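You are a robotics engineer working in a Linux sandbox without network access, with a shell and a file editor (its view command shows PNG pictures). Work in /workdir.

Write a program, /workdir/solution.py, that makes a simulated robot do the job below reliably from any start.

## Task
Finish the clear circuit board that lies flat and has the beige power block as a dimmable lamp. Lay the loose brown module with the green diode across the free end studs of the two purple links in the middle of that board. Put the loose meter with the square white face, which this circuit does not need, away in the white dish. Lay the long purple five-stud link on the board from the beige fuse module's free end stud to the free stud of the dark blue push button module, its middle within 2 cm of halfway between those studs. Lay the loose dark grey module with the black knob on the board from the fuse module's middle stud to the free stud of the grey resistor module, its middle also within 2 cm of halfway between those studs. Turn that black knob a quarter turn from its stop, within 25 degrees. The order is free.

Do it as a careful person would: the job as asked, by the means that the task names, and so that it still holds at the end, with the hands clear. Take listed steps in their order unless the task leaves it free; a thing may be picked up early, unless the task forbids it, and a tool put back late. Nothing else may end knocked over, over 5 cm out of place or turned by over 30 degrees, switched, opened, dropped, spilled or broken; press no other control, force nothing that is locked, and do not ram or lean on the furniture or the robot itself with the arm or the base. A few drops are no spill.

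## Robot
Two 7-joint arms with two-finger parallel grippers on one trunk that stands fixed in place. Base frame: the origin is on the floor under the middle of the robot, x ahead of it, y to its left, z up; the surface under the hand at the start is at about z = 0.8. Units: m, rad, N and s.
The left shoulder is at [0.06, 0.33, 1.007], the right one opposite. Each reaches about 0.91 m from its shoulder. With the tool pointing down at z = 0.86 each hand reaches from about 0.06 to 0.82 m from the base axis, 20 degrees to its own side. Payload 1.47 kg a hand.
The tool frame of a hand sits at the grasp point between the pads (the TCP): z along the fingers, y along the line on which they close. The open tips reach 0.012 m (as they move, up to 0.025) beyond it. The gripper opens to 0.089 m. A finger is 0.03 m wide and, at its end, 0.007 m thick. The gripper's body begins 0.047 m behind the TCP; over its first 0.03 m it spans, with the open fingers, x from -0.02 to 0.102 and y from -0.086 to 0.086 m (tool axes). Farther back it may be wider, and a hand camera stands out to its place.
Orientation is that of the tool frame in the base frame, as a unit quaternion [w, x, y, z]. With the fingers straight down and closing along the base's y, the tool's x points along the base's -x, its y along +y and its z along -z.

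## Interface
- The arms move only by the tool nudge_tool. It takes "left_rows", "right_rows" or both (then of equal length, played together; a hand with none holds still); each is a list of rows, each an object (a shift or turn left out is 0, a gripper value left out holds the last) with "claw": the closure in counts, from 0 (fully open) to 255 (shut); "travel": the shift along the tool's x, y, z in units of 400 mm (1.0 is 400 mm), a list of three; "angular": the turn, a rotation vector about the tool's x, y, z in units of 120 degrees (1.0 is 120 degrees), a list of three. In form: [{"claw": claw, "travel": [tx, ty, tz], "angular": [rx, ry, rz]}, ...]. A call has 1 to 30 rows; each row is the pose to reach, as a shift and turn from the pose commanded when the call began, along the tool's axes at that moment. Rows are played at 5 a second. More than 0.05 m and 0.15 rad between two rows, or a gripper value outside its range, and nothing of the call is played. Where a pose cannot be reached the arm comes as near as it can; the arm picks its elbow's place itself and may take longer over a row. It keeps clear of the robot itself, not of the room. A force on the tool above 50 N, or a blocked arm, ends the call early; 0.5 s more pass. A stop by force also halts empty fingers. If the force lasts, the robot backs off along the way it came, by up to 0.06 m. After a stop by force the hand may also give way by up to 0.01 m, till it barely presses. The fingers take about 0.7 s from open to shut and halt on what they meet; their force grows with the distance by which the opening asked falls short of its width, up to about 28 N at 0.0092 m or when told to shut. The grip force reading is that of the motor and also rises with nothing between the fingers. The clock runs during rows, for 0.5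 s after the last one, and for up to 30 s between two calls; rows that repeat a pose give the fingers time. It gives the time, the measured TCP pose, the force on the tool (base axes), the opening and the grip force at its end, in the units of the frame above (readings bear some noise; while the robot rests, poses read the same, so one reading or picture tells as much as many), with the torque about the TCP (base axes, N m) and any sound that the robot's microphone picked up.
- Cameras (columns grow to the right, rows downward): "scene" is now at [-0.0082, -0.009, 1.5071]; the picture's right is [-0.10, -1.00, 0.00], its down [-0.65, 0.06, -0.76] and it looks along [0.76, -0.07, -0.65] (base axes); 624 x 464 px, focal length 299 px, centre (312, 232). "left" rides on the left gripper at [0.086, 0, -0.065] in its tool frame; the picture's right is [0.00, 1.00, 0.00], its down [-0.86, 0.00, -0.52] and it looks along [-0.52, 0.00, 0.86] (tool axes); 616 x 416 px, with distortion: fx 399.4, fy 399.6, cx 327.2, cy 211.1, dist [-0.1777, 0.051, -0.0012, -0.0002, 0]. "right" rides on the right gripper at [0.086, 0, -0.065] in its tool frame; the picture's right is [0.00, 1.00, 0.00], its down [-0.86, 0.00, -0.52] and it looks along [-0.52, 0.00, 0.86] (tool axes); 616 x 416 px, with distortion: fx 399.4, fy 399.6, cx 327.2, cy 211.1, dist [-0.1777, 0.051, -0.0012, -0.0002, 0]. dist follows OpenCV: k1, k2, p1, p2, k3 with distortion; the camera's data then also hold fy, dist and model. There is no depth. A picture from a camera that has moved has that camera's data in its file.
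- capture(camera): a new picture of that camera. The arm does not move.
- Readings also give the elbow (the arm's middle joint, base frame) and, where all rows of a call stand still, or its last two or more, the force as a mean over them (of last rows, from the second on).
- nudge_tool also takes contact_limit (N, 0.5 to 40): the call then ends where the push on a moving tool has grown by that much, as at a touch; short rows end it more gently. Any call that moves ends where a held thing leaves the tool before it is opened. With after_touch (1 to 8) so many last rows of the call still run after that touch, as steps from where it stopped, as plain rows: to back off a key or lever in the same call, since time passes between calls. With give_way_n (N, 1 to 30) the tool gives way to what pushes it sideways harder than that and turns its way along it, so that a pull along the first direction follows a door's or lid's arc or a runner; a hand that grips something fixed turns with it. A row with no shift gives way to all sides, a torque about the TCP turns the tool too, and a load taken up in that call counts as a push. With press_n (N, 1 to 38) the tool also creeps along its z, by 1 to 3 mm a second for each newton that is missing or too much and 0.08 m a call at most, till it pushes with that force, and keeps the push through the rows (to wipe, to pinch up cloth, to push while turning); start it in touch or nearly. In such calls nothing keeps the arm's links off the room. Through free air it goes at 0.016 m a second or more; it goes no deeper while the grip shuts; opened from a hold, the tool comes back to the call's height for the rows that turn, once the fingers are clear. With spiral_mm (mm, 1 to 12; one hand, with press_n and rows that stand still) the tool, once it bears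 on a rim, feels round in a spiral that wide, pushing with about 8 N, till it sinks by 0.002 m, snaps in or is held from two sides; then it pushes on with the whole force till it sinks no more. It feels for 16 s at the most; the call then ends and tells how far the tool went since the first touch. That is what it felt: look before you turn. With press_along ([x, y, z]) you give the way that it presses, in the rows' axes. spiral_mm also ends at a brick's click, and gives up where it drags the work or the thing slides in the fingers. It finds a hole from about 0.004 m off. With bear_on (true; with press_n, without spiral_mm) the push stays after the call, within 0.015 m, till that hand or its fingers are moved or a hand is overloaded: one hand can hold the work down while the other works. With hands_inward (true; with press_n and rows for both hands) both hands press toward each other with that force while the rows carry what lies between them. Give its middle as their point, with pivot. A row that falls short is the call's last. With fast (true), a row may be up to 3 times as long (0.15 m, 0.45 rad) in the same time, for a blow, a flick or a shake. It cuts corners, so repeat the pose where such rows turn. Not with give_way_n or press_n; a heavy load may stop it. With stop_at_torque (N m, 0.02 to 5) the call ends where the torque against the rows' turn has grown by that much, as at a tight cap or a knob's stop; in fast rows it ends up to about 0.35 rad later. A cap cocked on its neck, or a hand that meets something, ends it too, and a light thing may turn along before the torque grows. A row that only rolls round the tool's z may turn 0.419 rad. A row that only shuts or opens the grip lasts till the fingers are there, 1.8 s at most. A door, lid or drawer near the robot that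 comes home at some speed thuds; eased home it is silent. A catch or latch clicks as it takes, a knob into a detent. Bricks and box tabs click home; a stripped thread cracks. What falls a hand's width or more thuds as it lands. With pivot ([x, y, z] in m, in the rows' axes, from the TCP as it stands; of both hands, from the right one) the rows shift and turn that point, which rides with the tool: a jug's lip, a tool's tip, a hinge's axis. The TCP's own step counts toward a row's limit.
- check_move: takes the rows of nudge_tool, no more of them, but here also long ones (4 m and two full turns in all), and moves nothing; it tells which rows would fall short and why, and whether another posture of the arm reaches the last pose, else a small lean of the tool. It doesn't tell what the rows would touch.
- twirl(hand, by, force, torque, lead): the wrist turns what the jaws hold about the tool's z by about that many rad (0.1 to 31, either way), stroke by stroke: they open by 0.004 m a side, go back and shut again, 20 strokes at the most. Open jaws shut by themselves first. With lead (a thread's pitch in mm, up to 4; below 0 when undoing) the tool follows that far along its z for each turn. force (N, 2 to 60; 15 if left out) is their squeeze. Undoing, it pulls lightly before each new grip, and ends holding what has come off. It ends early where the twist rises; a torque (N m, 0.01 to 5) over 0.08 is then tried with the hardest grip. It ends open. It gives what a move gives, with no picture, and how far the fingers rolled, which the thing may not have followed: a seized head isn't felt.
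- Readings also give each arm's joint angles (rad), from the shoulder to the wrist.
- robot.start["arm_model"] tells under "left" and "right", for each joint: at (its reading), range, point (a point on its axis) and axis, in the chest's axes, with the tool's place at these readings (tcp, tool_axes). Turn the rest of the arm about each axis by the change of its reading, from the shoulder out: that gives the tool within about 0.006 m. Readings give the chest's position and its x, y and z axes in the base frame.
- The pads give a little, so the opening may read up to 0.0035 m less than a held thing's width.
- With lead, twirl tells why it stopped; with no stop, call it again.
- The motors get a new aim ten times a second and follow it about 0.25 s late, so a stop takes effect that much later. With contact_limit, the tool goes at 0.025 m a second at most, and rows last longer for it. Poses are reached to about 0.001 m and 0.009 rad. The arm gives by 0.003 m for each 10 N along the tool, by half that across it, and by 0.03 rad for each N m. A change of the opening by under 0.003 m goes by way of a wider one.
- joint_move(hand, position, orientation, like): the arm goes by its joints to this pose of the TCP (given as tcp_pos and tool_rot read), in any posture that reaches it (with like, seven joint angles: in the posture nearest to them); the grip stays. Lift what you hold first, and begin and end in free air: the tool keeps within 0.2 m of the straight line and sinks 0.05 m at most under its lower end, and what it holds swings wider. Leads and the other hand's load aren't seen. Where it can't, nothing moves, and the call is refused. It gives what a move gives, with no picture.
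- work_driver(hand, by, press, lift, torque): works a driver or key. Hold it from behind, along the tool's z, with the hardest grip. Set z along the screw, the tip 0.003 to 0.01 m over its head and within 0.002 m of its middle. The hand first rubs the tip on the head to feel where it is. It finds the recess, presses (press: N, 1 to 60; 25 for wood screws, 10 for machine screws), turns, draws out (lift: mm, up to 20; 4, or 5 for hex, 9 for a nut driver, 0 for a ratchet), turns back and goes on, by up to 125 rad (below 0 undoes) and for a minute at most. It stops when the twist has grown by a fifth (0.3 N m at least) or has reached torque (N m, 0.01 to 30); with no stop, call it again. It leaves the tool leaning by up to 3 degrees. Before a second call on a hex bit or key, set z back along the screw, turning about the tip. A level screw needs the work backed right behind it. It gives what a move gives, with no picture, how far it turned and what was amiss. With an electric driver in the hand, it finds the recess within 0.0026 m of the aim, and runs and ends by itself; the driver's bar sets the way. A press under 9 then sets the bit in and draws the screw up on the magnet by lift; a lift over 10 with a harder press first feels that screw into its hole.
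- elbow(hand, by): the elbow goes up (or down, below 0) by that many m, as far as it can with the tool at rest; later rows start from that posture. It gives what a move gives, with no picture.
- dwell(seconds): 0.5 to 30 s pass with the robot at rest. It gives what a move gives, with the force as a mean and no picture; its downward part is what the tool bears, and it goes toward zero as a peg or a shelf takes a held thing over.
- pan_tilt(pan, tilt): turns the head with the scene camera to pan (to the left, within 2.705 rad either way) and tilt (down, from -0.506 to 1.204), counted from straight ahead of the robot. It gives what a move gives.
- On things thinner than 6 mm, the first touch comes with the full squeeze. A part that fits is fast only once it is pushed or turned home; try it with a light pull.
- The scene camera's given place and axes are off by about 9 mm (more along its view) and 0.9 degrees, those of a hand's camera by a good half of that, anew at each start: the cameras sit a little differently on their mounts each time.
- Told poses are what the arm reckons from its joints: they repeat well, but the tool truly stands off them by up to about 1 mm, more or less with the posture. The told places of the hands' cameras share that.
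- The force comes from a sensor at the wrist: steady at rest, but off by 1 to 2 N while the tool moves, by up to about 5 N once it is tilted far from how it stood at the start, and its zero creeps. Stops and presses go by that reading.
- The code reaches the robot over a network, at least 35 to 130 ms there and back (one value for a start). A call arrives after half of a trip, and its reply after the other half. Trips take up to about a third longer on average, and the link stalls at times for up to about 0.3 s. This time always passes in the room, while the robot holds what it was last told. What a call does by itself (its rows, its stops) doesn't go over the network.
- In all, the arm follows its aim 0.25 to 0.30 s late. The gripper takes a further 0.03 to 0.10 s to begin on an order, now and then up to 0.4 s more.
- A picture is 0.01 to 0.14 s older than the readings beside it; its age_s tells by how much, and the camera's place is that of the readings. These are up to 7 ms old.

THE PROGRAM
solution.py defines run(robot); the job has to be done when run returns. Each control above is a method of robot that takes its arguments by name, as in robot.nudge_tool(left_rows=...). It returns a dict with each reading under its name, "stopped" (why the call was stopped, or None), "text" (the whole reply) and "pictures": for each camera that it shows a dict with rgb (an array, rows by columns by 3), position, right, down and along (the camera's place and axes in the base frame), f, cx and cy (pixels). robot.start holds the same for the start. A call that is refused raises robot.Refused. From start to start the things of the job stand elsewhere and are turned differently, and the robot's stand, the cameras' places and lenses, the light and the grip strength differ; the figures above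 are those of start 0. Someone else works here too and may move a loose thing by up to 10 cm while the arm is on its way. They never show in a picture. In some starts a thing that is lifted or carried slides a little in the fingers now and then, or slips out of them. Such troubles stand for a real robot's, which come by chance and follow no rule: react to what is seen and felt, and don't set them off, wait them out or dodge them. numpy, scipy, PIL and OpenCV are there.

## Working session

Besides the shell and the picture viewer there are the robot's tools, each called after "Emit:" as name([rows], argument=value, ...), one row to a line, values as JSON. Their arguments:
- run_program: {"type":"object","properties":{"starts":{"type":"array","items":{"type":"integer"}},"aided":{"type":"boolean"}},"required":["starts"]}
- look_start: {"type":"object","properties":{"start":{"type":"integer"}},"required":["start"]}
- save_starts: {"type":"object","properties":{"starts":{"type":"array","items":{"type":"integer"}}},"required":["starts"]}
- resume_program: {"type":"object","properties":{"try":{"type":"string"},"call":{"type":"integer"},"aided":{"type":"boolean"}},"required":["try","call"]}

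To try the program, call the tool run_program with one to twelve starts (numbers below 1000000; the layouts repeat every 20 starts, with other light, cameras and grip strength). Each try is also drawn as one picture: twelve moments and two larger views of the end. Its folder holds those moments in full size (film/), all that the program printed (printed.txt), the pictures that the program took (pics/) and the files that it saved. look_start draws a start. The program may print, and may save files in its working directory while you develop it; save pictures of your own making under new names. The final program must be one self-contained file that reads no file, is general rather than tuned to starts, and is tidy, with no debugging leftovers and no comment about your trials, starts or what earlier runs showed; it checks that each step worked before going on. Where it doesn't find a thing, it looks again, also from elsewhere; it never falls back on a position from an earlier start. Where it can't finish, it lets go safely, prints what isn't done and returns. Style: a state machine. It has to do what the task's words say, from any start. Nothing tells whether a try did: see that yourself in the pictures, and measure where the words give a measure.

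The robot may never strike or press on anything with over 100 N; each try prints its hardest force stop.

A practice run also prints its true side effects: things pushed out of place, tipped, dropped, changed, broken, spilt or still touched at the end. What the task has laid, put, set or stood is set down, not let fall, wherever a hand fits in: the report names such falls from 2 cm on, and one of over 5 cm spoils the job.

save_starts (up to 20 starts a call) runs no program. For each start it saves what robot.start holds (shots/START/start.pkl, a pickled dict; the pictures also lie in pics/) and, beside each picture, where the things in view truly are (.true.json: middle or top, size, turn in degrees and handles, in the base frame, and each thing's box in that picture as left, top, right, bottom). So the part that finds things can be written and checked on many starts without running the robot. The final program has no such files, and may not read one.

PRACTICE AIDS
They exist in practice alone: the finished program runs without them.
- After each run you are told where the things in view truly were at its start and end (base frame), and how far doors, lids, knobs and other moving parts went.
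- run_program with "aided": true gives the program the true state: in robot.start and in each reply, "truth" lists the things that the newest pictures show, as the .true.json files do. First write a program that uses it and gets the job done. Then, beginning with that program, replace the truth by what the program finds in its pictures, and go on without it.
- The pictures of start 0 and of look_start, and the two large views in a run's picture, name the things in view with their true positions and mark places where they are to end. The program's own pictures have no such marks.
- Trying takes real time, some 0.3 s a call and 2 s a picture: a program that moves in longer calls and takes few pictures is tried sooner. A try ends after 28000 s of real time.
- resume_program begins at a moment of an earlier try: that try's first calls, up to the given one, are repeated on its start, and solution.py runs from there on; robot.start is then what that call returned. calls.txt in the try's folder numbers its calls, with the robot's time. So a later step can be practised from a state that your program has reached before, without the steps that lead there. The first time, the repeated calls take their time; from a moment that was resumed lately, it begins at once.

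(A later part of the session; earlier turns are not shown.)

View /workdir/dev/m_scene0.png

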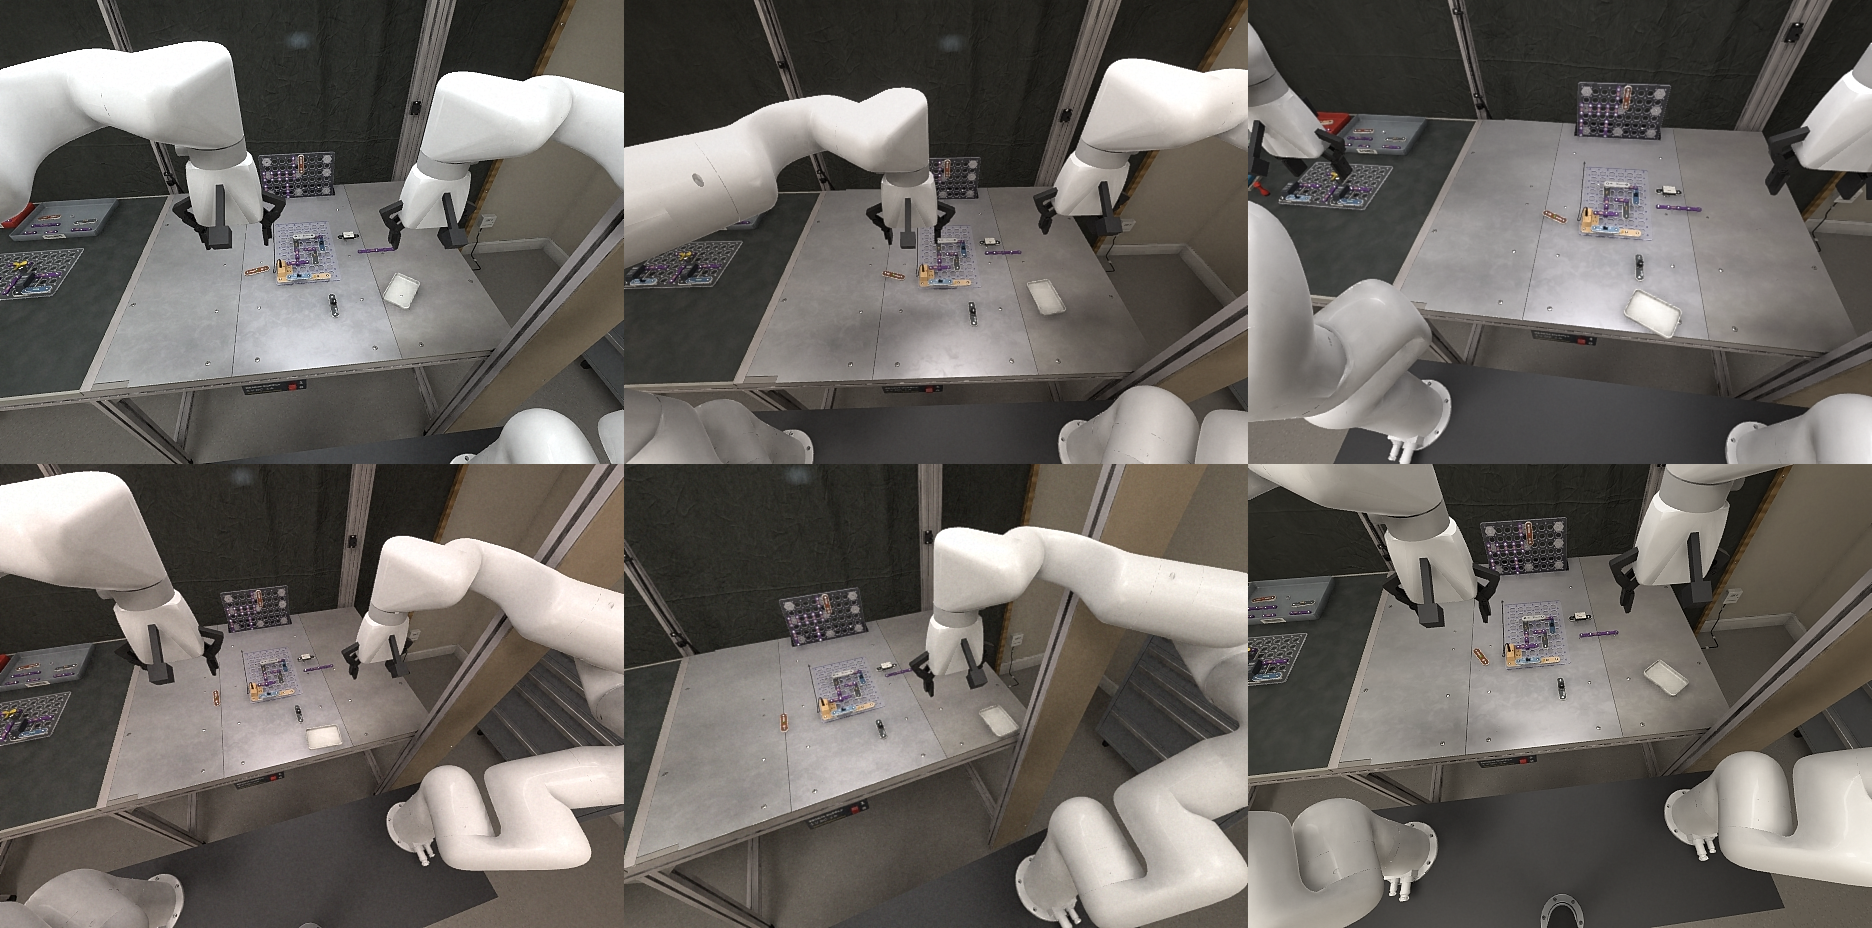

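```bash
cd /workdir; cat > dev/tab.py <<'E'
import json,glob,pickle,sys, numpy as np
for s in range(20):
    T={}
    for f in glob.glob(f'shots/{s}/pics/*.true.json'):
        for t in json.load(open(f))['things']:
            T[t['name']+('_top' if 'top' in t else '')]=t
    d=pickle.load(open(f'shots/{s}/start.pkl','rb'))
    b=np.array(T['flat circuit board']['centre'][:2])
    o=f"{s:2d} board {b} {T['flat circuit board']['yaw']} "
    for k in ['green diode module','five-stud link','meter module','speed control module','weighing dish']:
        t=T.get(k)
        o+= f"| {k[:5]} {np.round(np.array(t['centre'][:2])-b,3)} {t['yaw']:.0f} " if t else '| none'
    print(o, np.round(d['left_tcp_pos'],2), np.round(d['right_tcp_pos'],2))
    print('     ',d['left_joint angles'],d['right_joint angles'], d['left_tool_rot'], d['right_tool_rot'], [ (p['f'],p['cx'],p['cy'],p['rgb'].shape) for p in d['pictures'].values()], d['pictures']['left']['dist'])
E
python3 dev/tab.py
python3 - <<'E'
from PIL import Image
W=Image.new('RGB',(3*616,2*416))
for i,(s,c) in enumerate([(1,'left'),(5,'left'),(5,'right'),(8,'left'),(10,'left'),(3,'right')]):
    W.paste(Image.open(f'/workdir/shots/{s}/pics/000_{c}.png'),((i%3)*616,(i//3)*416))
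W.save(f'/workdir/dev/m_hand.png')
E
```

```text
 0 board [ 0.698 -0.051] -90.0 | green [-0.079  0.155] 102 | five- [-0.03  -0.233] -90 | meter [ 0.044 -0.153] -90 | speed [-0.228 -0.059] 0 | weigh [-0.201 -0.259] 141  [0.38 0.09 1.15] [ 0.39 -0.25  1.11]
      [0.71, -0.208, -0.051, 1.721, -0.01, 1.628, -2.484] [1.335, -0.691, -0.712, 2.028, -0.433, 1.665, -2.435] [0.0, 0.0, 1.0, 0.0] [0.0, 0.001, 1.0, 0.0] [(298.6, 312.0, 232.0, (464, 624, 3)), (399.4, 327.2, 211.1, (416, 616, 3)), (399.4, 327.2, 211.1, (416, 616, 3))] [-0.1777  0.051  -0.0012 -0.0002  0.    ]
 1 board [ 0.598 -0.051] -90.0 | green [-0.088  0.176] -107 | five- [-0.003 -0.191] -90 | meter [ 0.044 -0.153] -90 | speed [-0.228 -0.059] 0 | none [0.39 0.04 1.1 ] [ 0.37 -0.27  1.14]
      [0.752, -0.129, -0.028, 1.799, -0.003, 1.471, -2.417] [0.817, -0.572, -0.421, 2.014, -0.223, 1.656, -2.704] [0.0, 0.0, 1.0, 0.0] [0.001, 0.0, 1.0, 0.0] [(272.8, 312.0, 232.0, (464, 624, 3)), (399.4, 327.2, 211.1, (416, 616, 3)), (399.4, 327.2, 211.1, (416, 616, 3))] [-0.1777  0.051  -0.0012 -0.0002  0.    ]
 2 board [ 0.648 -0.051] -90.0 | green [-0.086  0.169] -115 | five- [-0.018 -0.175] -90 | meter [ 0.044 -0.153] -90 | speed [-0.228 -0.059] 0 | weigh [-0.347 -0.083] -115  [0.4  0.54 1.08] [ 0.36 -0.29  1.15]
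      [-1.061, -0.295, 0.426, 1.988, 0.122, 1.424, 2.475] [1.274, -0.803, -0.628, 1.986, -0.452, 1.826, -2.457] [0.001, -0.002, 1.0, 0.0] [0.001, 0.0, 1.0, 0.001] [(316.2, 312.0, 232.0, (464, 624, 3)), (399.4, 327.2, 211.1, (416, 616, 3)), (399.4, 327.2, 211.1, (416, 616, 3))] [-0.1777  0.051  -0.0012 -0.0002  0.    ]
 3 board [ 0.698 -0.051] -90.0 | green [-0.085  0.215] 4 | five- [-0.026 -0.189] -90 | meter [ 0.044 -0.153] -90 | speed [-0.228 -0.059] 0 | weigh [-0.339 -0.115] -94  [0.37 0.12 1.17] [ 0.37 -0.28  1.08]
      [0.7, -0.298, -0.091, 1.77, -0.026, 1.669, -2.529] [1.248, -0.838, -0.689, 2.204, -0.494, 1.637, -2.428] [0.0, -0.001, 1.0, -0.001] [0.0, 0.003, 1.0, 0.0] [(243.7, 312.0, 232.0, (464, 624, 3)), (399.4, 327.2, 211.1, (416, 616, 3)), (399.4, 327.2, 211.1, (416, 616, 3))] [-0.1777  0.051  -0.0012 -0.0002  0.    ]
 4 board [ 0.798 -0.051] -90.0 | green [-0.098  0.201] 0 | five- [ 0.    -0.198] -90 | meter [ 0.044 -0.153] -90 | speed [-0.228 -0.059] 0 | weigh [-0.33  -0.393] 3  [0.4  0.54 1.07] [ 0.39 -0.24  1.09]
      [-0.698, -0.267, 0.122, 2.007, 0.033, 1.4, 2.555] [1.33, -0.696, -0.735, 2.107, -0.442, 1.583, -2.433] [0.0, 0.0, 1.0, 0.0] [0.001, -0.004, 1.0, 0.003] [(309.8, 312.0, 232.0, (464, 624, 3)), (399.4, 327.2, 211.1, (416, 616, 3)), (399.4, 327.2, 211.1, (416, 616, 3))] [-0.1777  0.051  -0.0012 -0.0002  0.    ]
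 5 board [ 0.648 -0.001] -90.0 | green [-0.085  0.17 ] 31 | five- [-0.034 -0.202] -90 | meter [ 0.044 -0.153] -90 | speed [-0.228 -0.059] 0 | weigh [-0.228 -0.359] 34  [0.37 0.13 1.14] [ 0.33 -0.2   1.17]
      [1.115, -0.367, -0.41, 1.862, -0.143, 1.618, -2.419] [1.176, -0.611, -0.445, 1.913, -0.255, 1.784, -2.395] [0.0, 0.0, 1.0, 0.0] [0.0, 0.0, 1.0, 0.0] [(291.7, 312.0, 232.0, (464, 624, 3)), (399.4, 327.2, 211.1, (416, 616, 3)), (399.4, 327.2, 211.1, (416, 616, 3))] [-0.1777  0.051  -0.0012 -0.0002  0.    ]
 6 board [0.748 0.049] -90.0 | green [-0.081  0.177] 103 | five- [-0.028 -0.227] -90 | meter [ 0.044 -0.153] -90 | speed [-0.228 -0.059] 0 | weigh [-0.169 -0.413] 49  [0.38 0.11 1.17] [ 0.34 -0.19  1.13]
      [0.869, -0.258, -0.209, 1.714, -0.052, 1.677, -2.478] [1.107, -0.581, -0.424, 2.035, -0.229, 1.646, -2.414] [0.0, -0.001, 1.0, -0.001] [0.0, 0.0, 1.0, 0.0] [(285.9, 312.0, 232.0, (464, 624, 3)), (399.4, 327.2, 211.1, (416, 616, 3)), (399.4, 327.2, 211.1, (416, 616, 3))] [-0.1777  0.051  -0.0012 -0.0002  0.    ]
 7 board [ 0.798 -0.101] -90.0 | green [-0.1    0.167] 92 | five- [-0.018 -0.219] -90 | meter [ 0.044 -0.153] -90 | speed [-0.228 -0.059] 0 | weigh [-0.26  -0.195] 164  [0.41 0.52 1.05] [ 0.36 -0.29  1.12]
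      [-0.827, -0.281, 0.279, 2.068, 0.077, 1.342, 2.566] [1.312, -0.866, -0.656, 2.073, -0.496, 1.787, -2.41] [0.0, -0.001, 1.0, 0.002] [0.001, 0.0, 1.0, 0.002] [(308.3, 312.0, 232.0, (464, 624, 3)), (399.4, 327.2, 211.1, (416, 616, 3)), (399.4, 327.2, 211.1, (416, 616, 3))] [-0.1777  0.051  -0.0012 -0.0002  0.    ]
 8 board [ 0.648 -0.051] -90.0 | green [-0.084  0.218] 92 | five- [-0.018 -0.219] -90 | meter [ 0.044 -0.153] -90 | speed [-0.228 -0.059] 0 | weigh [-0.294 -0.213] -85  [0.46 0.07 1.15] [ 0.31 -0.24  1.18]
      [0.258, 0.023, 0.323, 1.499, -0.007, 1.62, -2.559] [1.138, -0.726, -0.415, 1.967, -0.281, 1.845, -2.4] [0.0, -0.001, 1.0, 0.0] [0.0, 0.0, 1.0, 0.0] [(267.5, 312.0, 232.0, (464, 624, 3)), (399.4, 327.2, 211.1, (416, 616, 3)), (399.4, 327.2, 211.1, (416, 616, 3))] [-0.1777  0.051  -0.0012 -0.0002  0.    ]
 9 board [ 0.698 -0.001] -90.0 | green [-0.098  0.201] 0 | five- [-0.037 -0.178] -90 | meter [ 0.044 -0.153] -90 | speed [-0.228 -0.059] 0 | weigh [-0.224 -0.274] 60  [0.36 0.14 1.1 ] [ 0.32 -0.22  1.16]
      [0.848, -0.415, -0.229, 2.061, -0.093, 1.485, -2.496] [1.173, -0.707, -0.443, 2.007, -0.29, 1.782, -2.377] [0.0, 0.0, 1.0, 0.0] [0.0, 0.001, 1.0, 0.0] [(269.7, 312.0, 232.0, (464, 624, 3)), (399.4, 327.2, 211.1, (416, 616, 3)), (399.4, 327.2, 211.1, (416, 616, 3))] [-0.1777  0.051  -0.0012 -0.0002  0.    ]
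10 board [ 0.648 -0.051] -90.0 | green [-0.115  0.19 ] -147 | five- [-0.036 -0.232] -90 | meter [ 0.044 -0.153] -90 | speed [-0.228 -0.059] 0 | weigh [-0.345 -0.133] 13  [0.39 0.04 1.05] [ 0.36 -0.29  1.09]
      [0.63, -0.136, 0.089, 1.937, 0.012, 1.339, -2.428] [1.204, -0.834, -0.648, 2.169, -0.468, 1.682, -2.463] [0.0, 0.001, 1.0, 0.0] [-0.001, 0.0, 1.0, -0.001] [(282.5, 312.0, 232.0, (464, 624, 3)), (399.4, 327.2, 211.1, (416, 616, 3)), (399.4, 327.2, 211.1, (416, 616, 3))] [-0.1777  0.051  -0.0012 -0.0002  0.    ]
11 board [ 0.748 -0.051] -90.0 | green [-0.085  0.182] 64 | five- [-0.006 -0.226] -90 | meter [ 0.044 -0.153] -90 | speed [-0.228 -0.059] 0 | weigh [-0.336 -0.257] 173  [0.4  0.54 1.09] [ 0.41 -0.22  1.1 ]
      [-0.745, -0.265, 0.161, 1.951, 0.042, 1.452, 2.546] [1.37, -0.616, -0.757, 2.033, -0.41, 1.581, -2.435] [0.0, 0.0, 1.0, 0.0] [0.001, -0.001, 1.0, -0.001] [(243.0, 312.0, 232.0, (464, 624, 3)), (399.4, 327.2, 211.1, (416, 616, 3)), (399.4, 327.2, 211.1, (416, 616, 3))] [-0.1777  0.051  -0.0012 -0.0002  0.    ]
12 board [ 0.698 -0.101] -90.0 | green [-0.107  0.185] -59 | five- [-0.023 -0.189] -90 | meter [ 0.044 -0.153] -90 | speed [-0.228 -0.059] 0 | weigh [-0.236 -0.308] 88  [0.46 0.   1.1 ] [ 0.38 -0.26  1.1 ]
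      [0.552, 0.147, 0.143, 1.491, -0.023, 1.504, -2.45] [1.306, -0.75, -0.705, 2.096, -0.454, 1.653, -2.433] [0.001, 0.002, 1.0, 0.001] [-0.002, 0.0, 1.0, 0.003] [(305.7, 312.0, 232.0, (464, 624, 3)), (399.4, 327.2, 211.1, (416, 616, 3)), (399.4, 327.2, 211.1, (416, 616, 3))] [-0.1777  0.051  -0.0012 -0.0002  0.    ]
13 board [ 0.598 -0.051] -90.0 | green [-0.078  0.193] 94 | five- [-0.036 -0.183] -90 | meter [ 0.044 -0.153] -90 | speed [-0.228 -0.059] 0 | none [0.39 0.05 1.05] [ 0.33 -0.21  1.18]
      [0.621, -0.157, 0.08, 1.962, 0.014, 1.337, -2.443] [0.834, -0.553, -0.253, 1.916, -0.136, 1.759, -2.555] [0.0, 0.0, 1.0, -0.001] [0.002, -0.003, 1.0, 0.0] [(284.6, 312.0, 232.0, (464, 624, 3)), (399.4, 327.2, 211.1, (416, 616, 3)), (399.4, 327.2, 211.1, (416, 616, 3))] [-0.1777  0.051  -0.0012 -0.0002  0.    ]
14 board [ 0.748 -0.001] -90.0 | green [-0.097  0.179] 122 | five- [-0.004 -0.21 ] -90 | meter [ 0.044 -0.153] -90 | speed [-0.228 -0.059] 0 | weigh [-0.236 -0.234] -14  [0.37 0.12 1.13] [ 0.34 -0.2   1.13]
      [0.895, -0.319, -0.237, 1.88, -0.073, 1.573, -2.471] [1.178, -0.648, -0.468, 2.063, -0.276, 1.67, -2.374] [0.0, 0.0, 1.0, 0.0] [0.0, 0.0, 1.0, 0.0] [(239.0, 312.0, 232.0, (464, 624, 3)), (399.4, 327.2, 211.1, (416, 616, 3)), (399.4, 327.2, 211.1, (416, 616, 3))] [-0.1777  0.051  -0.0012 -0.0002  0.    ]
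15 board [0.749 0.049] -90.0 | green [-0.103  0.168] 95 | five- [-0.03  -0.227] -90 | meter [ 0.043 -0.153] -90 | speed [-0.229 -0.059] 0 | weigh [-0.228 -0.372] -25  [0.46 0.66 1.09] [ 0.35 -0.17  1.17]
      [-0.67, 0.136, -0.026, 1.531, 0.003, 1.475, 2.445] [1.22, -0.499, -0.48, 1.859, -0.225, 1.728, -2.386] [0.0, 0.0, 1.0, 0.0] [0.001, 0.001, 1.0, 0.001] [(262.9, 312.0, 232.0, (464, 624, 3)), (399.4, 327.2, 211.1, (416, 616, 3)), (399.4, 327.2, 211.1, (416, 616, 3))] [-0.1777  0.051  -0.0012 -0.0002  0.    ]
16 board [ 0.648 -0.001] -90.0 | green [-0.081  0.185] 176 | five- [-0.018 -0.219] -90 | meter [ 0.044 -0.153] -90 | speed [-0.228 -0.059] 0 | weigh [-0.335 -0.067] -85  [0.38 0.57 1.09] [ 0.39 -0.25  1.12]
      [-0.812, -0.265, 0.138, 1.97, 0.037, 1.435, 2.459] [0.939, -0.536, -0.492, 2.026, -0.244, 1.599, -2.641] [0.0, 0.0, 1.0, 0.0] [0.0, 0.0, 1.0, -0.001] [(286.4, 312.0, 232.0, (464, 624, 3)), (399.4, 327.2, 211.1, (416, 616, 3)), (399.4, 327.2, 211.1, (416, 616, 3))] [-0.1777  0.051  -0.0012 -0.0002  0.    ]
17 board [ 0.648 -0.001] -90.0 | green [-0.104  0.191] 114 | five- [-0.019 -0.184] -90 | meter [ 0.044 -0.153] -90 | speed [-0.228 -0.059] 0 | weigh [-0.169 -0.179] 178  [0.37 0.14 1.08] [ 0.42 -0.19  1.09]
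      [0.918, -0.41, -0.281, 2.1, -0.112, 1.438, -2.468] [0.873, -0.351, -0.417, 2.019, -0.14, 1.447, -2.648] [0.0, 0.0, 1.0, -0.001] [0.0, -0.001, 1.0, 0.0] [(323.1, 312.0, 232.0, (464, 624, 3)), (399.4, 327.2, 211.1, (416, 616, 3)), (399.4, 327.2, 211.1, (416, 616, 3))] [-0.1777  0.051  -0.0012 -0.0002  0.    ]
18 board [ 0.648 -0.051] -90.0 | green [-0.081  0.172] 16 | five- [-0.01 -0.22] -90 | meter [ 0.044 -0.153] -90 | speed [-0.228 -0.059] 0 | weigh [-0.216 -0.413] 80  [0.39 0.06 1.16] [ 0.36 -0.29  1.15]
      [0.595, -0.15, 0.077, 1.656, 0.012, 1.637, -2.47] [1.271, -0.813, -0.623, 1.99, -0.452, 1.834, -2.456] [0.0, 0.0, 1.0, 0.0] [0.0, 0.0, 1.0, 0.001] [(305.3, 312.0, 232.0, (464, 624, 3)), (399.4, 327.2, 211.1, (416, 616, 3)), (399.4, 327.2, 211.1, (416, 616, 3))] [-0.1777  0.051  -0.0012 -0.0002  0.    ]
19 board [ 0.648 -0.001] -90.0 | green [-0.098  0.201] 0 | five- [-0.025 -0.174] -90 | meter [ 0.044 -0.153] -90 | speed [-0.228 -0.059] 0 | weigh [-0.269 -0.223] 144  [0.37 0.13 1.11] [ 0.34 -0.19  1.15]
      [0.915, -0.382, -0.269, 1.995, -0.099, 1.515, -2.471] [1.178, -0.583, -0.457, 1.97, -0.248, 1.7, -2.389] [0.001, 0.0, 1.0, 0.0] [0.0, -0.001, 1.0, 0.0] [(279.7, 312.0, 232.0, (464, 624, 3)), (399.4, 327.2, 211.1, (416, 616, 3)), (399.4, 327.2, 211.1, (416, 616, 3))] [-0.1777  0.051  -0.0012 -0.0002  0.    ]
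```

View /workdir/dev/m_hand.png

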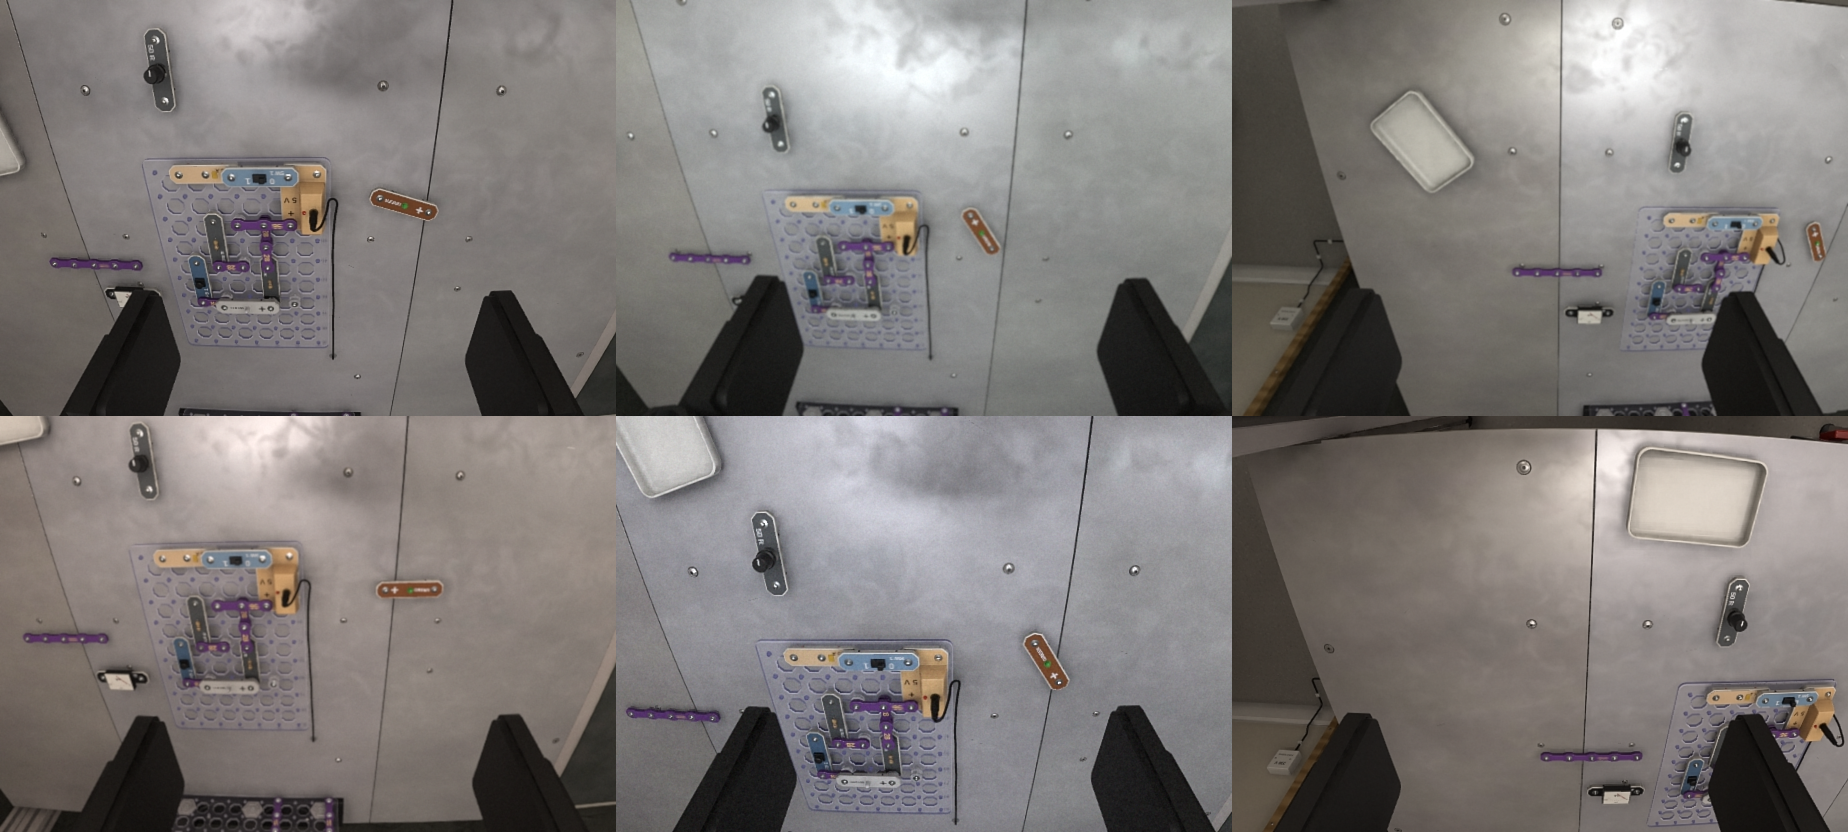

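```bash
cd /workdir; cat > dev/base.py <<'E'
import numpy as np, pickle
from scipy.spatial.transform import Rotation as Rot
DOWN=np.diag([-1.,1.,-1.])
def ori(yaw=0.,pitch=0.):
    "yaw about base z (deg); pitch>0 leans the fingers away from the camera side"
    return Rot.from_euler('z',yaw,degrees=True).as_matrix()@DOWN@Rot.from_euler('y',-pitch,degrees=True).as_matrix()
class B:
    def __init__(s,robot):
        s.r=robot; s.s=robot.start; s.n=0
    def pose(s,h):
        q=s.s[h+'_tool_rot']
        return np.array(s.s[h+'_tcp_pos']),Rot.from_quat([q[1],q[2],q[3],q[0]]).as_matrix()
    def upd(s,r):
        s.s={**s.s,**r}; return r
    def go(s,h,p,R=None,claw=None,step=.04,hold=0,**kw):
        p0,R0=s.pose(h)
        if R is None:R=R0
        d=R0.T@(np.array(p)-p0); w=Rot.from_matrix(R0.T@R).as_rotvec()
        n=int(max(1,np.ceil(np.linalg.norm(d)/step),np.ceil(np.linalg.norm(w)/.13)))
        rows=[]
        for i in list(range(1,n+1))+[n]*hold:
            row=dict(travel=(d*i/n/.4).tolist(),angular=(w*i/n/np.radians(120)).tolist())
            if claw is not None: row['claw']=int(claw)
            rows.append(row)
        r=s.upd(s.r.nudge_tool(**{h+'_rows':rows},**kw))
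        p1,R1=s.pose(h)
        print(f"t={r['t']} go {h} {np.round(p,4)} err {np.round((p1-p)*1000,1)} rot {np.degrees(Rot.from_matrix(R1.T@R).magnitude()):.1f} w {r[h+'_width']} gf {r[h+'_gripper_force']} F {r[h+'_contact_force']} T {r[h+'_wrist_torque']} q {r[h+'_joint angles']} el {r[h+'_elbow']} stop {r['stopped']} pics {list(r.get('pictures',{}))}")
        return r
    def cap(s,c):
        r=s.upd(s.r.capture(camera=c)); return r
    def truth(s,name,top=False):
        for t in s.s['truth']:
            if t['name']==name and ('top' in t)==top: return t
E
cat dev/base.py - > solution.py <<'E'
def run(robot):
    b=B(robot)
    print(robot.start['truth'])
    r=b.go('left',[.40,.35,1.10]); print(r['text']); print(r.keys())
    def view(h,c,yaw=0,pitch=-31,claw=None):
        R=ori(yaw,pitch); p=np.array(c)-R@np.array([.086,0,-.065])
        b.go(h,p,R,claw=claw,hold=1); r=b.cap(h); return r
    r=view('right',[.62,-.07,1.10],0,-20); print(r['text']); print(r.keys())
    r=view('right',[.60,-.07,1.0],0,-20); print(r['truth'])
    r=view('right',[.55,-.07,.96],0,0)
    r=view('right',[.63,-.17,.96],90,0)
    r=view('right',[.63,-.25,.90],90,25)
    r=view('right',[.66,-.22,.95],0,0)
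    r=view('right',[.60,-.26,.95],0,0)
    r=view('right',[.46,-.11,.96],0,-20)
    r=view('right',[.47,-.22,.88],90,25)
    r=view('left',[.58,.14,.96],0,-10)
    r=view('left',[.58,.24,.96],0,0,claw=255)
    r=view('left',[.58,.24,.96],0,0,claw=200)
    r=view('left',[.58,.24,.96],0,0,claw=170)
    r=view('left',[.58,.24,.96],0,0,claw=128)
    r=view('left',[.58,.24,.96],0,0,claw=64)
    b.go('right',[.4,-.22,1.0],ori(0,0))
    b.upd(robot.pan_tilt(pan=-.7,tilt=.8)); b.cap('scene')
    b.upd(robot.pan_tilt(pan=-1.2,tilt=.6)); b.cap('scene')
    b.upd(robot.pan_tilt(pan=0,tilt=0)); b.cap('scene')
    b.upd(robot.pan_tilt(pan=.8,tilt=.6)); b.cap('scene')
E
```

```text
(no output)
```

Emit:
run_program(starts=[0], aided=true)

```text
start 0: the program ran to its end; ended at 36 s after 40 calls; force stops 0; side effects: none; picture: runs/002_start0/film.png
truly, at the start (base frame, m): green diode module middle [0.619, 0.104, 0.805], turned 102.0 degrees; middle diode gap top [0.656, -0.051, 0.818], turned -90.0 degrees; meter module middle [0.742, -0.204, 0.809], turned -90.0 degrees; weighing dish top [0.497, -0.31, 0.802], turned 141.0 degrees; five-stud link middle [0.668, -0.284, 0.805], turned -90.0 degrees; flat circuit board middle [0.698, -0.051, 0.804], turned -90.0 degrees; speed control module middle [0.47, -0.11, 0.806], turned 0.0 degrees; speed knob middle [0.47, -0.11, 0.821], turned to 0.0 degrees (shut 0.0, open 180.0); weighing dish middle [0.497, -0.31, 0.807], turned 141.0 degrees; power plug middle [0.607, 0.03, 0.839], turned -90.0 degrees; fuse module middle [0.572, -0.079, 0.809], turned -90.0 degrees; slide switch middle [0.572, -0.02, 0.825], slid to 0.0 (shut 0.0, open 0.006); slide switch module middle [0.572, -0.023, 0.816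], turned -90.0 degrees; power block middle [0.601, 0.019, 0.817], turned -90.0 degrees; three-stud link middle [0.628, -0.023, 0.816], turned -90.0 degrees; clear spacer middle [0.628, -0.051, 0.809], turned -90.0 degrees
truly, at the end (base frame, m): green diode module middle [0.619, 0.104, 0.805], turned 102.0 degrees; middle diode gap top [0.656, -0.051, 0.818], turned -90.0 degrees; meter module middle [0.742, -0.204, 0.809], turned -90.0 degrees; five-stud link middle [0.601, -0.228, 0.805], turned -89.0 degrees; flat circuit board middle [0.698, -0.051, 0.804], turned -90.0 degrees; speed control module middle [0.47, -0.11, 0.806], turned 0.0 degrees; speed knob middle [0.47, -0.11, 0.821], turned to 0.0 degrees (shut 0.0, open 180.0); meter needle middle [0.737, -0.199, 0.817], turned to 0.0 degrees (shut 0.0, open 95.0); push button middle [0.712, -0.107, 0.818], slid to -0.0 (shut 0.0, open 0.002); push button module middle [0.712, -0.107, 0.809], turned 180.0 degrees; two-stud link middle [0.74, -0.093, 0.816], turned -90.0 degrees; resistor module middle [0.656, -0.079, 0.81], turned 180.0 degrees; two-stud link middle [0.684, -0.065, 0.816], turned -90.0 degrees; clear spacer middle [0.74, -0.079, 0.809], turned -90.0 degrees; clear spacer middle [0.684, -0.051, 0.809], turned -90.0 degrees; white diode module middle [0.74, -0.051, 0.826], turned -90.0 degrees
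truly, parts that move: speed knob turns from 0 (shut) to 180 (open) degrees: 0 at the start, 0 to 0 on the way, 0 at the end; slide switch slides from 0 (shut) to 6 (open) mm: 0 at the start, 0 to 0 on the way, 0 at the end; push button slides from 0 (shut) to 2 (open) mm: -0 at the start, -0 to -0 on the way, -0 at the end; meter needle turns from 0 (shut) to 95 (open) degrees: 0 at the start, 0 to 0 on the way, 0 at the end
 stop stopped in row 3 (right hand): the arm was blocked (upper arm on something outside); the commanded pose is now the measured one pics []
t=17.9 go right [ 0.5186 -0.11    0.8695] err [183.  -92.6   9.1] rot 17.6 w 0.0887 gf 0.0 F [0.2, -0.3, 0.3] T [0.04, 0.02, 0.01] q [-0.414, 1.471, 1.791, 1.089, -1.56, 1.847, -2.456] el [0.3461, -0.4, 1.0468] stop stopped in row 3 (right hand): the arm was blocked (upper arm on something outside); the commanded pose is now the measured one pics []
t=19.6 go right [ 0.47   -0.1146  0.8574] err [229.2 -72.8  20.1] rot 92.1 w 0.0887 gf 0.0 F [0.1, -0.3, -0.1] T [0.04, 0.03, 0.01] q [-0.389, 1.466, 1.778, 1.086, -1.552, 1.84, -2.45] el [0.3479, -0.3929, 1.048] stop stopped in row 2 (right hand): the arm was blocked (upper arm on something outside); the commanded pose is now the measured one pics []
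t=22.5 go left [0.6534 0.14   0.8811] err [-1.  -0.9  0.3] rot 0.3 w 0.0887 gf 0.1 F [0.1, 0.2, 0.2] T [-0.05, 0.01, 0.0] q [0.482, 0.782, -0.312, 1.161, 0.265, 1.403, -2.974] el [0.2819, 0.2317, 1.18] stop None pics []
t=24.1 go left [0.666 0.24  0.895] err [ 0.5  0.1 -0.1] rot 0.6 w 0.0 gf 22.7 F [0.0, 0.1, -0.1] T [-0.01, 0.02, 0.01] q [0.297, 0.56, -0.192, 1.489, 0.106, 1.11, -3.056] el [0.2541, 0.281, 1.228] stop None pics []
t=25.1 go left [0.666 0.24  0.895] err [0.6 0.5 0.3] rot 0.3 w 0.0188 gf 0.1 F [-0.1, 0.1, -0.2] T [-0.01, -0.01, 0.01] q [0.293, 0.552, -0.19, 1.504, 0.113, 1.093, -3.063] el [0.2522, 0.2828, 1.2301] stop None pics []
t=26.2 go left [0.666 0.24  0.895] err [-0.7 -0.6  0.1] rot 0.3 w 0.03 gf 0.1 F [0.0, 0.2, -0.3] T [-0.03, 0.0, 0.01] q [0.295, 0.548, -0.188, 1.51, 0.113, 1.091, -3.061] el [0.251, 0.2819, 1.23] stop None pics []
t=27.2 go left [0.666 0.24  0.895] err [ 0.5  0.4 -0.1] rot 0.5 w 0.0441 gf 0.0 F [0.2, 0.2, -0.4] T [-0.02, 0.03, 0.01] q [0.295, 0.559, -0.19, 1.491, 0.106, 1.108, -3.056] el [0.253, 0.282, 1.2278] stop None pics []
t=28.2 go left [0.666 0.24  0.895] err [-0.1  0.1 -0.5] rot 0.3 w 0.0669 gf 0.1 F [0.2, 0.1, -0.5] T [-0.02, 0.03, 0.0] q [0.291, 0.55, -0.187, 1.508, 0.113, 1.091, -3.061] el [0.2511, 0.2829, 1.23] stop None pics []
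t=29.9 go right [ 0.4  -0.22  1.  ] err [ 289.8   48.3 -121.2] rot 2.9 w 0.0887 gf 0.0 F [0.3, -0.4, 0.2] T [0.05, 0.04, 0.0] q [-0.389, 1.459, 1.77, 1.126, -1.531, 1.834, -2.412] el [0.3481, -0.392, 1.0499] stop stopped in row 2 (right hand): the arm was blocked (upper arm on something outside); the commanded pose is now the measured one pics []
```

```bash
cd /workdir; ls runs/002_start0 runs/002_start0/*/; cat runs/002_start0/printed.txt | cut -c1-900; cat runs/002_start0/calls.txt | cut -c1-200
```

```text
runs/002_start0:
calls.txt
film
film.png
pics
printed.txt
solution.py

runs/002_start0/film/:
00_0s.png
01_6s.png
02_13s.png
03_18s.png
04_24s.png
05_30s.png
06_30s.png
07_31s.png
08_33s.png
09_35s.png
10_36s.png
11_36s.png

runs/002_start0/pics/:
000_left.json
000_left.png
000_right.json
000_right.png
000_scene.json
000_scene.png
003_right.json
003_right.png
006_right.json
006_right.png
008_right.json
008_right.png
010_right.json
010_right.png
013_right.json
013_right.png
015_right.json
015_right.png
017_right.json
017_right.png
020_right.json
020_right.png
022_right.json
022_right.png
024_left.json
024_left.png
027_left.json
027_left.png
029_left.json
029_left.png
031_left.json
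031_left.png
033_left.json
033_left.png
035_left.json
035_left.png
039_scene.json
039_scene.png
041_scene.json
041_scene.png
043_scene.json
043_scene.png
045_scene.json
045_scene.png
[{'name': 'green diode module', 'centre': [0.619, 0.104, 0.805], 'size': [0.077, 0.021, 0.011], 'yaw': 102.0, 'tilt': 0, 'foot_top_z': [0.8, 0.811]}, {'name': 'middle diode gap', 'top': [0.656, -0.051, 0.818], 'size': [0.023, 0.079], 'yaw': -90.0}, {'name': 'meter module', 'centre': [0.742, -0.204, 0.809], 'size': [0.077, 0.029, 0.019], 'yaw': -90.0, 'tilt': 0, 'foot_top_z': [0.8, 0.819]}, {'name': 'weighing dish', 'top': [0.497, -0.31, 0.802], 'size': [0.1, 0.064], 'yaw': 141.0}, {'name': 'five-stud link', 'centre': [0.668, -0.284, 0.805], 'size': [0.126, 0.014, 0.01], 'yaw': -90.0, 'tilt': 0, 'foot_top_z': [0.8, 0.81]}, {'name': 'flat circuit board', 'centre': [0.698, -0.051, 0.804], 'size': [0.196, 0.28, 0.007], 'yaw': -90.0, 'tilt': 0, 'foot_top_z': [0.8, 0.807]}, {'name': 'speed control module', 'centre': [0.47, -0.11, 0.806], 'size': [0.077, 0.021, 0.012], 'yaw': 0.0, 'tilt': 0, 'f
t=2.0 go left [0.4  0.35 1.1 ] err [-0.5 -0.1  0.1] rot 0.3 w 0.0887 gf 0.0 F [0.0, 0.3, -0.4] T [-0.04, -0.01, 0.0] q [0.517, -0.517, -0.421, 2.093, -0.201, 1.529, -2.99] el [-0.0191, 0.4002, 1.285] stop None pics []
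t: 2.0
left_tcp_pos: [0.3995, 0.3499, 1.1001]
left_tool_rot: [-0.001, 0.001, 1.0, -0.002]
left_contact_force: [0.0, 0.3, -0.4]
left_wrist_torque: [-0.04, -0.01, 0.0]
left_width: 0.0887
left_gripper_force: 0.0
left_joint angles: [0.517, -0.517, -0.421, 2.093, -0.201, 1.529, -2.99]
left_elbow: [-0.0191, 0.4002, 1.285]
right_tcp_pos: [0.3905, -0.2487, 1.113]
right_tool_rot: [0.0, 0.001, 1.0, 0.0]
right_contact_force: [-0.2, -0.1, 0.0]
right_wrist_torque: [0.02, -0.03, 0.01]
right_width: 0.0887
right_gripper_force: 0.1
right_joint angles: [1.335, -0.691, -0.712, 2.028, -0.433, 1.665, -2.435]
right_elbow: [0.0571, -0.4901, 1.2581]
left joints allow a turn about the tool's z of: [1.222, -6.283]
chest position: [-0.0, 0.0, 1.007]
chest axes: [[1.0, 0.0001, 0.0], [-0.0001, 1.0, 0.0], [0.0, 0.0, 1.0]]
head pan, tilt: [-0.096, 0.709]
dict_keys(['stopped', 'text', 't', 'left_tcp_pos', 'left_tool_rot', 'left_contact_force', 'left_wrist_torque', 'left_width', 'left_gripper_force', 'left_joint angles', 'left_elbow', 'right_tcp_pos', 'right_tool_rot', 'right_contact_force', 'right_wrist_torque', 'right_width', 'right_gripper_force', 'right_joint angles', 'right_elbow', "left joints allow a turn about the tool's z of", 'chest position', 'chest axes', 'head pan, tilt', 'truth', 'pictures'])
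t=4.7 go right [ 0.6786 -0.07    1.0095] err [-65.7 -39.9  21.8] rot 4.4 w 0.0887 gf 0.1 F [-0.2, -0.6, -0.1] T [0.07, -0.01, -0.02] q [0.466, 0.997, -0.702, 0.367, 0.667, 2.117, -2.89] el [0.314, -0.24, 1.1331] stop None pics []
taken
dict_keys(['stopped', 'text', 'taken', 'truth', 'pictures'])
t=6.1 go right [ 0.6586 -0.07    0.9095] err [-37.7 -29.5  91.9] rot 3.6 w 0.0887 gf 0.1 F [0.0, -0.4, -0.1] T [0.04, 0.01, 0.0] q [0.435, 0.993, -0.394, 0.429, 0.421, 2.021, -2.843] el [0.315, -0.2338, 1.1258] stop None pics []
[{'name': 'green diode module', 'centre': [0.619, 0.104, 0.805], 'size': [0.077, 0.021, 0.011], 'yaw': 102.0, 'tilt': 0, 'foot_top_z': [0.8, 0.811]}, {'name': 'middle diode gap', 'top': [0.656, -0.051, 0.818], 'size': [0.023, 0.079], 'yaw': -90.0}, {'name': 'meter module', 'centre': [0.742, -0.204, 0.809], 'size': [0.077, 0.029, 0.019], 'yaw': -90.0, 'tilt': 0, 'foot_top_z': [0.8, 0.819]}, {'name': 'weighing dish', 'top': [0.497, -0.31, 0.802], 'size': [0.1, 0.064], 'yaw': 141.0}, {'name': 'five-stud link', 'centre': [0.668, -0.284, 0.805], 'size': [0.126, 0.014, 0.01], 'yaw': -90.0, 'tilt': 0, 'foot_top_z': [0.8, 0.81]}, {'name': 'flat circuit board', 'centre': [0.698, -0.051, 0.804], 'size': [0.196, 0.28, 0.007], 'yaw': -90.0, 'tilt': 0, 'foot_top_z': [0.8, 0.807]}, {'name': 'speed control module', 'centre': [0.47, -0.11, 0.806], 'size': [0.077, 0.021, 0.012], 'yaw': 0.0, 'tilt': 0, 'f
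t=7.8 go right [ 0.636 -0.07   0.895] err [ 0.9 -0.7 -1. ] rot 0.3 w 0.0887 gf 0.1 F [0.1, 0.1, 0.4] T [-0.01, 0.02, 0.02] q [0.798, 0.689, -0.536, 1.37, 0.356, 1.182, -2.916] el [0.234, -0.1909, 1.2039] stop None pics []
t=11.0 go right [ 0.63  -0.084  0.895] err [ 2.4  6.2 -1.1] rot 36.6 w 0.0887 gf 0.1 F [0.0, -0.2, 0.2] T [0.03, 0.0, 0.0] q [-0.34, 1.494, 1.845, 1.34, -1.56, 1.854, -3.061] el [0.3509, -0.3791, 1.0442] stop None pics []
t=12.6 go right [ 0.63   -0.1446  0.8774] err [ 1.8 65.2 18.2] rot 44.0 w 0.0887 gf 0.1 F [0.1, -0.3, 0.2] T [0.05, 0.02, 0.0] q [-0.347, 1.491, 1.845, 1.347, -1.557, 1.852, -3.061] el [0.351, -0.3819, 1.045] stop None pics []
t=15.0 go right [ 0.746 -0.22   0.885] err [ 0.7  0.  -1. ] rot 0.2 w 0.0887 gf 0.1 F [-0.1, -0.2, -0.1] T [0.01, 0.0, 0.01] q [-0.265, 1.431, 1.749, 0.771, -1.599, 1.796, -2.627] el [0.3521, -0.3559, 1.057] stop None pics []
t=16.9 go right [ 0.686 -0.26   0.885] err [39.8 42.2 -4.6] rot 0.5 w 0.0887 gf 0.1 F [-0.1, -0.3, 0.0] T [0.04, -0.02, 0.02] q [-0.384, 1.468, 1.791, 0.998, -1.607, 1.817, -2.527] el [0.348, -0.391, 1.048] stop stopped in row 3 (right hand): the arm was blocked (upper arm on something outside); the commanded pose is now the measured one pics []
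t=17.9 go right [ 0.5186 -0.11    0.8695] err [183.  -92.6   9.1] rot 17.6 w 0.0887 gf 0.0 F [0.2, -0.3, 0.3] T [0.04, 0.02, 0.01] q [-0.414, 1.471, 1.791, 1.089, -1.56, 1.847, -2.456] el [0.3461, -0.4, 1.0468] stop stopped in row 3 (right hand): the arm was blocked (upper arm on something outside); the commanded pose is now the measured one pics []
t=19.6 go right [ 0.47   -0.1146  0.8574] err [229.2 -72.8  20.1] rot 92.1 w 0.0887 gf 0.0 F [0.1, -0.3, -0.1] T [0.04, 0.03, 0.01] q [-0.389, 1.466, 1.778, 1.086, -1.552, 1.84, -2.45] el [0.3479, -0.3929, 1.048] stop stopped in row 2 (right hand): the arm was blocked (upper arm on something outside); the commanded pose is now the measured one pics []
t=22.5 go left [0.6534 0.14   0.8811] err [-1.  -0.9  0.3] rot 0.3 w 0.0887 gf 0.1 F [0.1, 0.2, 0.2] T [-0.05, 0.01, 0.0] q [0.482, 0.782, -0.312, 1.161, 0.265, 1.403, -2.974] el [0.2819, 0.2317, 1.18] stop None pics []
t=24.1 go left [0.666 0.24  0.895] err [ 0.5  0.1 -0.1] rot 0.6 w 0.0 gf 22.7 F [0.0, 0.1, -0.1] T [-0.01, 0.02, 0.01] q [0.297, 0.56, -0.192, 1.489, 0.106, 1.11, -3.056] el [0.2541, 0.281, 1.228] stop None pics []
t=25.1 go left [0.666 0.24  0.895] err [0.6 0.5 0.3] rot 0.3 w 0.0188 gf 0.1 F [-0.1, 0.1, -0.2] T [-0.01, -0.01, 0.01] q [0.293, 0.552, -0.19, 1.504, 0.113, 1.093, -3.063] el [0.2522, 0.2828, 1.2301] stop None pics []
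t=26.2 go left [0.666 0.24  0.895] err [-0.7 -0.6  0.1] rot 0.3 w 0.03 gf 0.1 F [0.0, 0.2, -0.3] T [-0.03, 0.0, 0.01] q [0.295, 0.548, -0.188, 1.51, 0.113, 1.091, -3.061] el [0.251, 0.2819, 1.23] stop None pics []
t=27.2 go left [0.666 0.24  0.895] err [ 0.5  0.4 -0.1] rot 0.5 w 0.0441 gf 0.0 F [0.2, 0.2, -0.4] T [-0.02, 0.03, 0.01] q [0.295, 0.559, -0.19, 1.491, 0.106, 1.108, -3.056] el [0.253, 0.282, 1.2278] stop None pics []
t=28.2 go left [0.666 0.24  0.895] err [-0.1  0.1 -0.5] rot 0.3 w 0.0669 gf 0.1 F [0.2, 0.1, -0.5] T [-0.02, 0.03, 0.0] q [0.291, 0.55, -0.187, 1.508, 0.113, 1.091, -3.061] el [0.2511, 0.2829, 1.23] stop None pics []
t=29.9 go right [ 0.4  -0.22  1.  ] err [ 289.8   48.3 -121.2] rot 2.9 w 0.0887 gf 0.0 F [0.3, -0.4, 0.2] T [0.05, 0.04, 0.0] q [-0.389, 1.459, 1.77, 1.126, -1.531, 1.834, -2.412] el [0.3481, -0.392, 1.0499] stop stopped in row 2 (right hand): the arm was blocked (upper arm on something outside); the commanded pose is now the measured one pics []
1 2.0 s nudge_tool
2 4.7 s nudge_tool
3 4.8 s capture
4 6.1 s nudge_tool
5 6.2 s capture
6 7.8 s nudge_tool
7 7.8 s capture
8 11.0 s nudge_tool
9 11.0 s capture
10 12.6 s nudge_tool
11 12.6 s capture
12 15.0 s nudge_tool
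13 15.0 s capture
14 16.9 s nudge_tool
15 16.9 s capture
16 17.9 s nudge_tool
17 17.9 s capture
18 19.6 s nudge_tool
19 19.6 s capture
20 22.5 s nudge_tool
21 22.6 s capture
22 24.1 s nudge_tool
23 24.2 s capture
24 25.1 s nudge_tool
25 25.2 s capture
26 26.2 s nudge_tool
27 26.2 s capture
28 27.2 s nudge_tool
29 27.2 s capture
30 28.2 s nudge_tool
31 28.2 s capture
32 29.9 s nudge_tool
33 31.4 s pan_tilt
34 31.4 s capture
35 32.8 s pan_tilt
36 32.8 s capture
37 34.7 s pan_tilt
38 34.7 s capture
39 36.3 s pan_tilt
40 36.4 s capture
```

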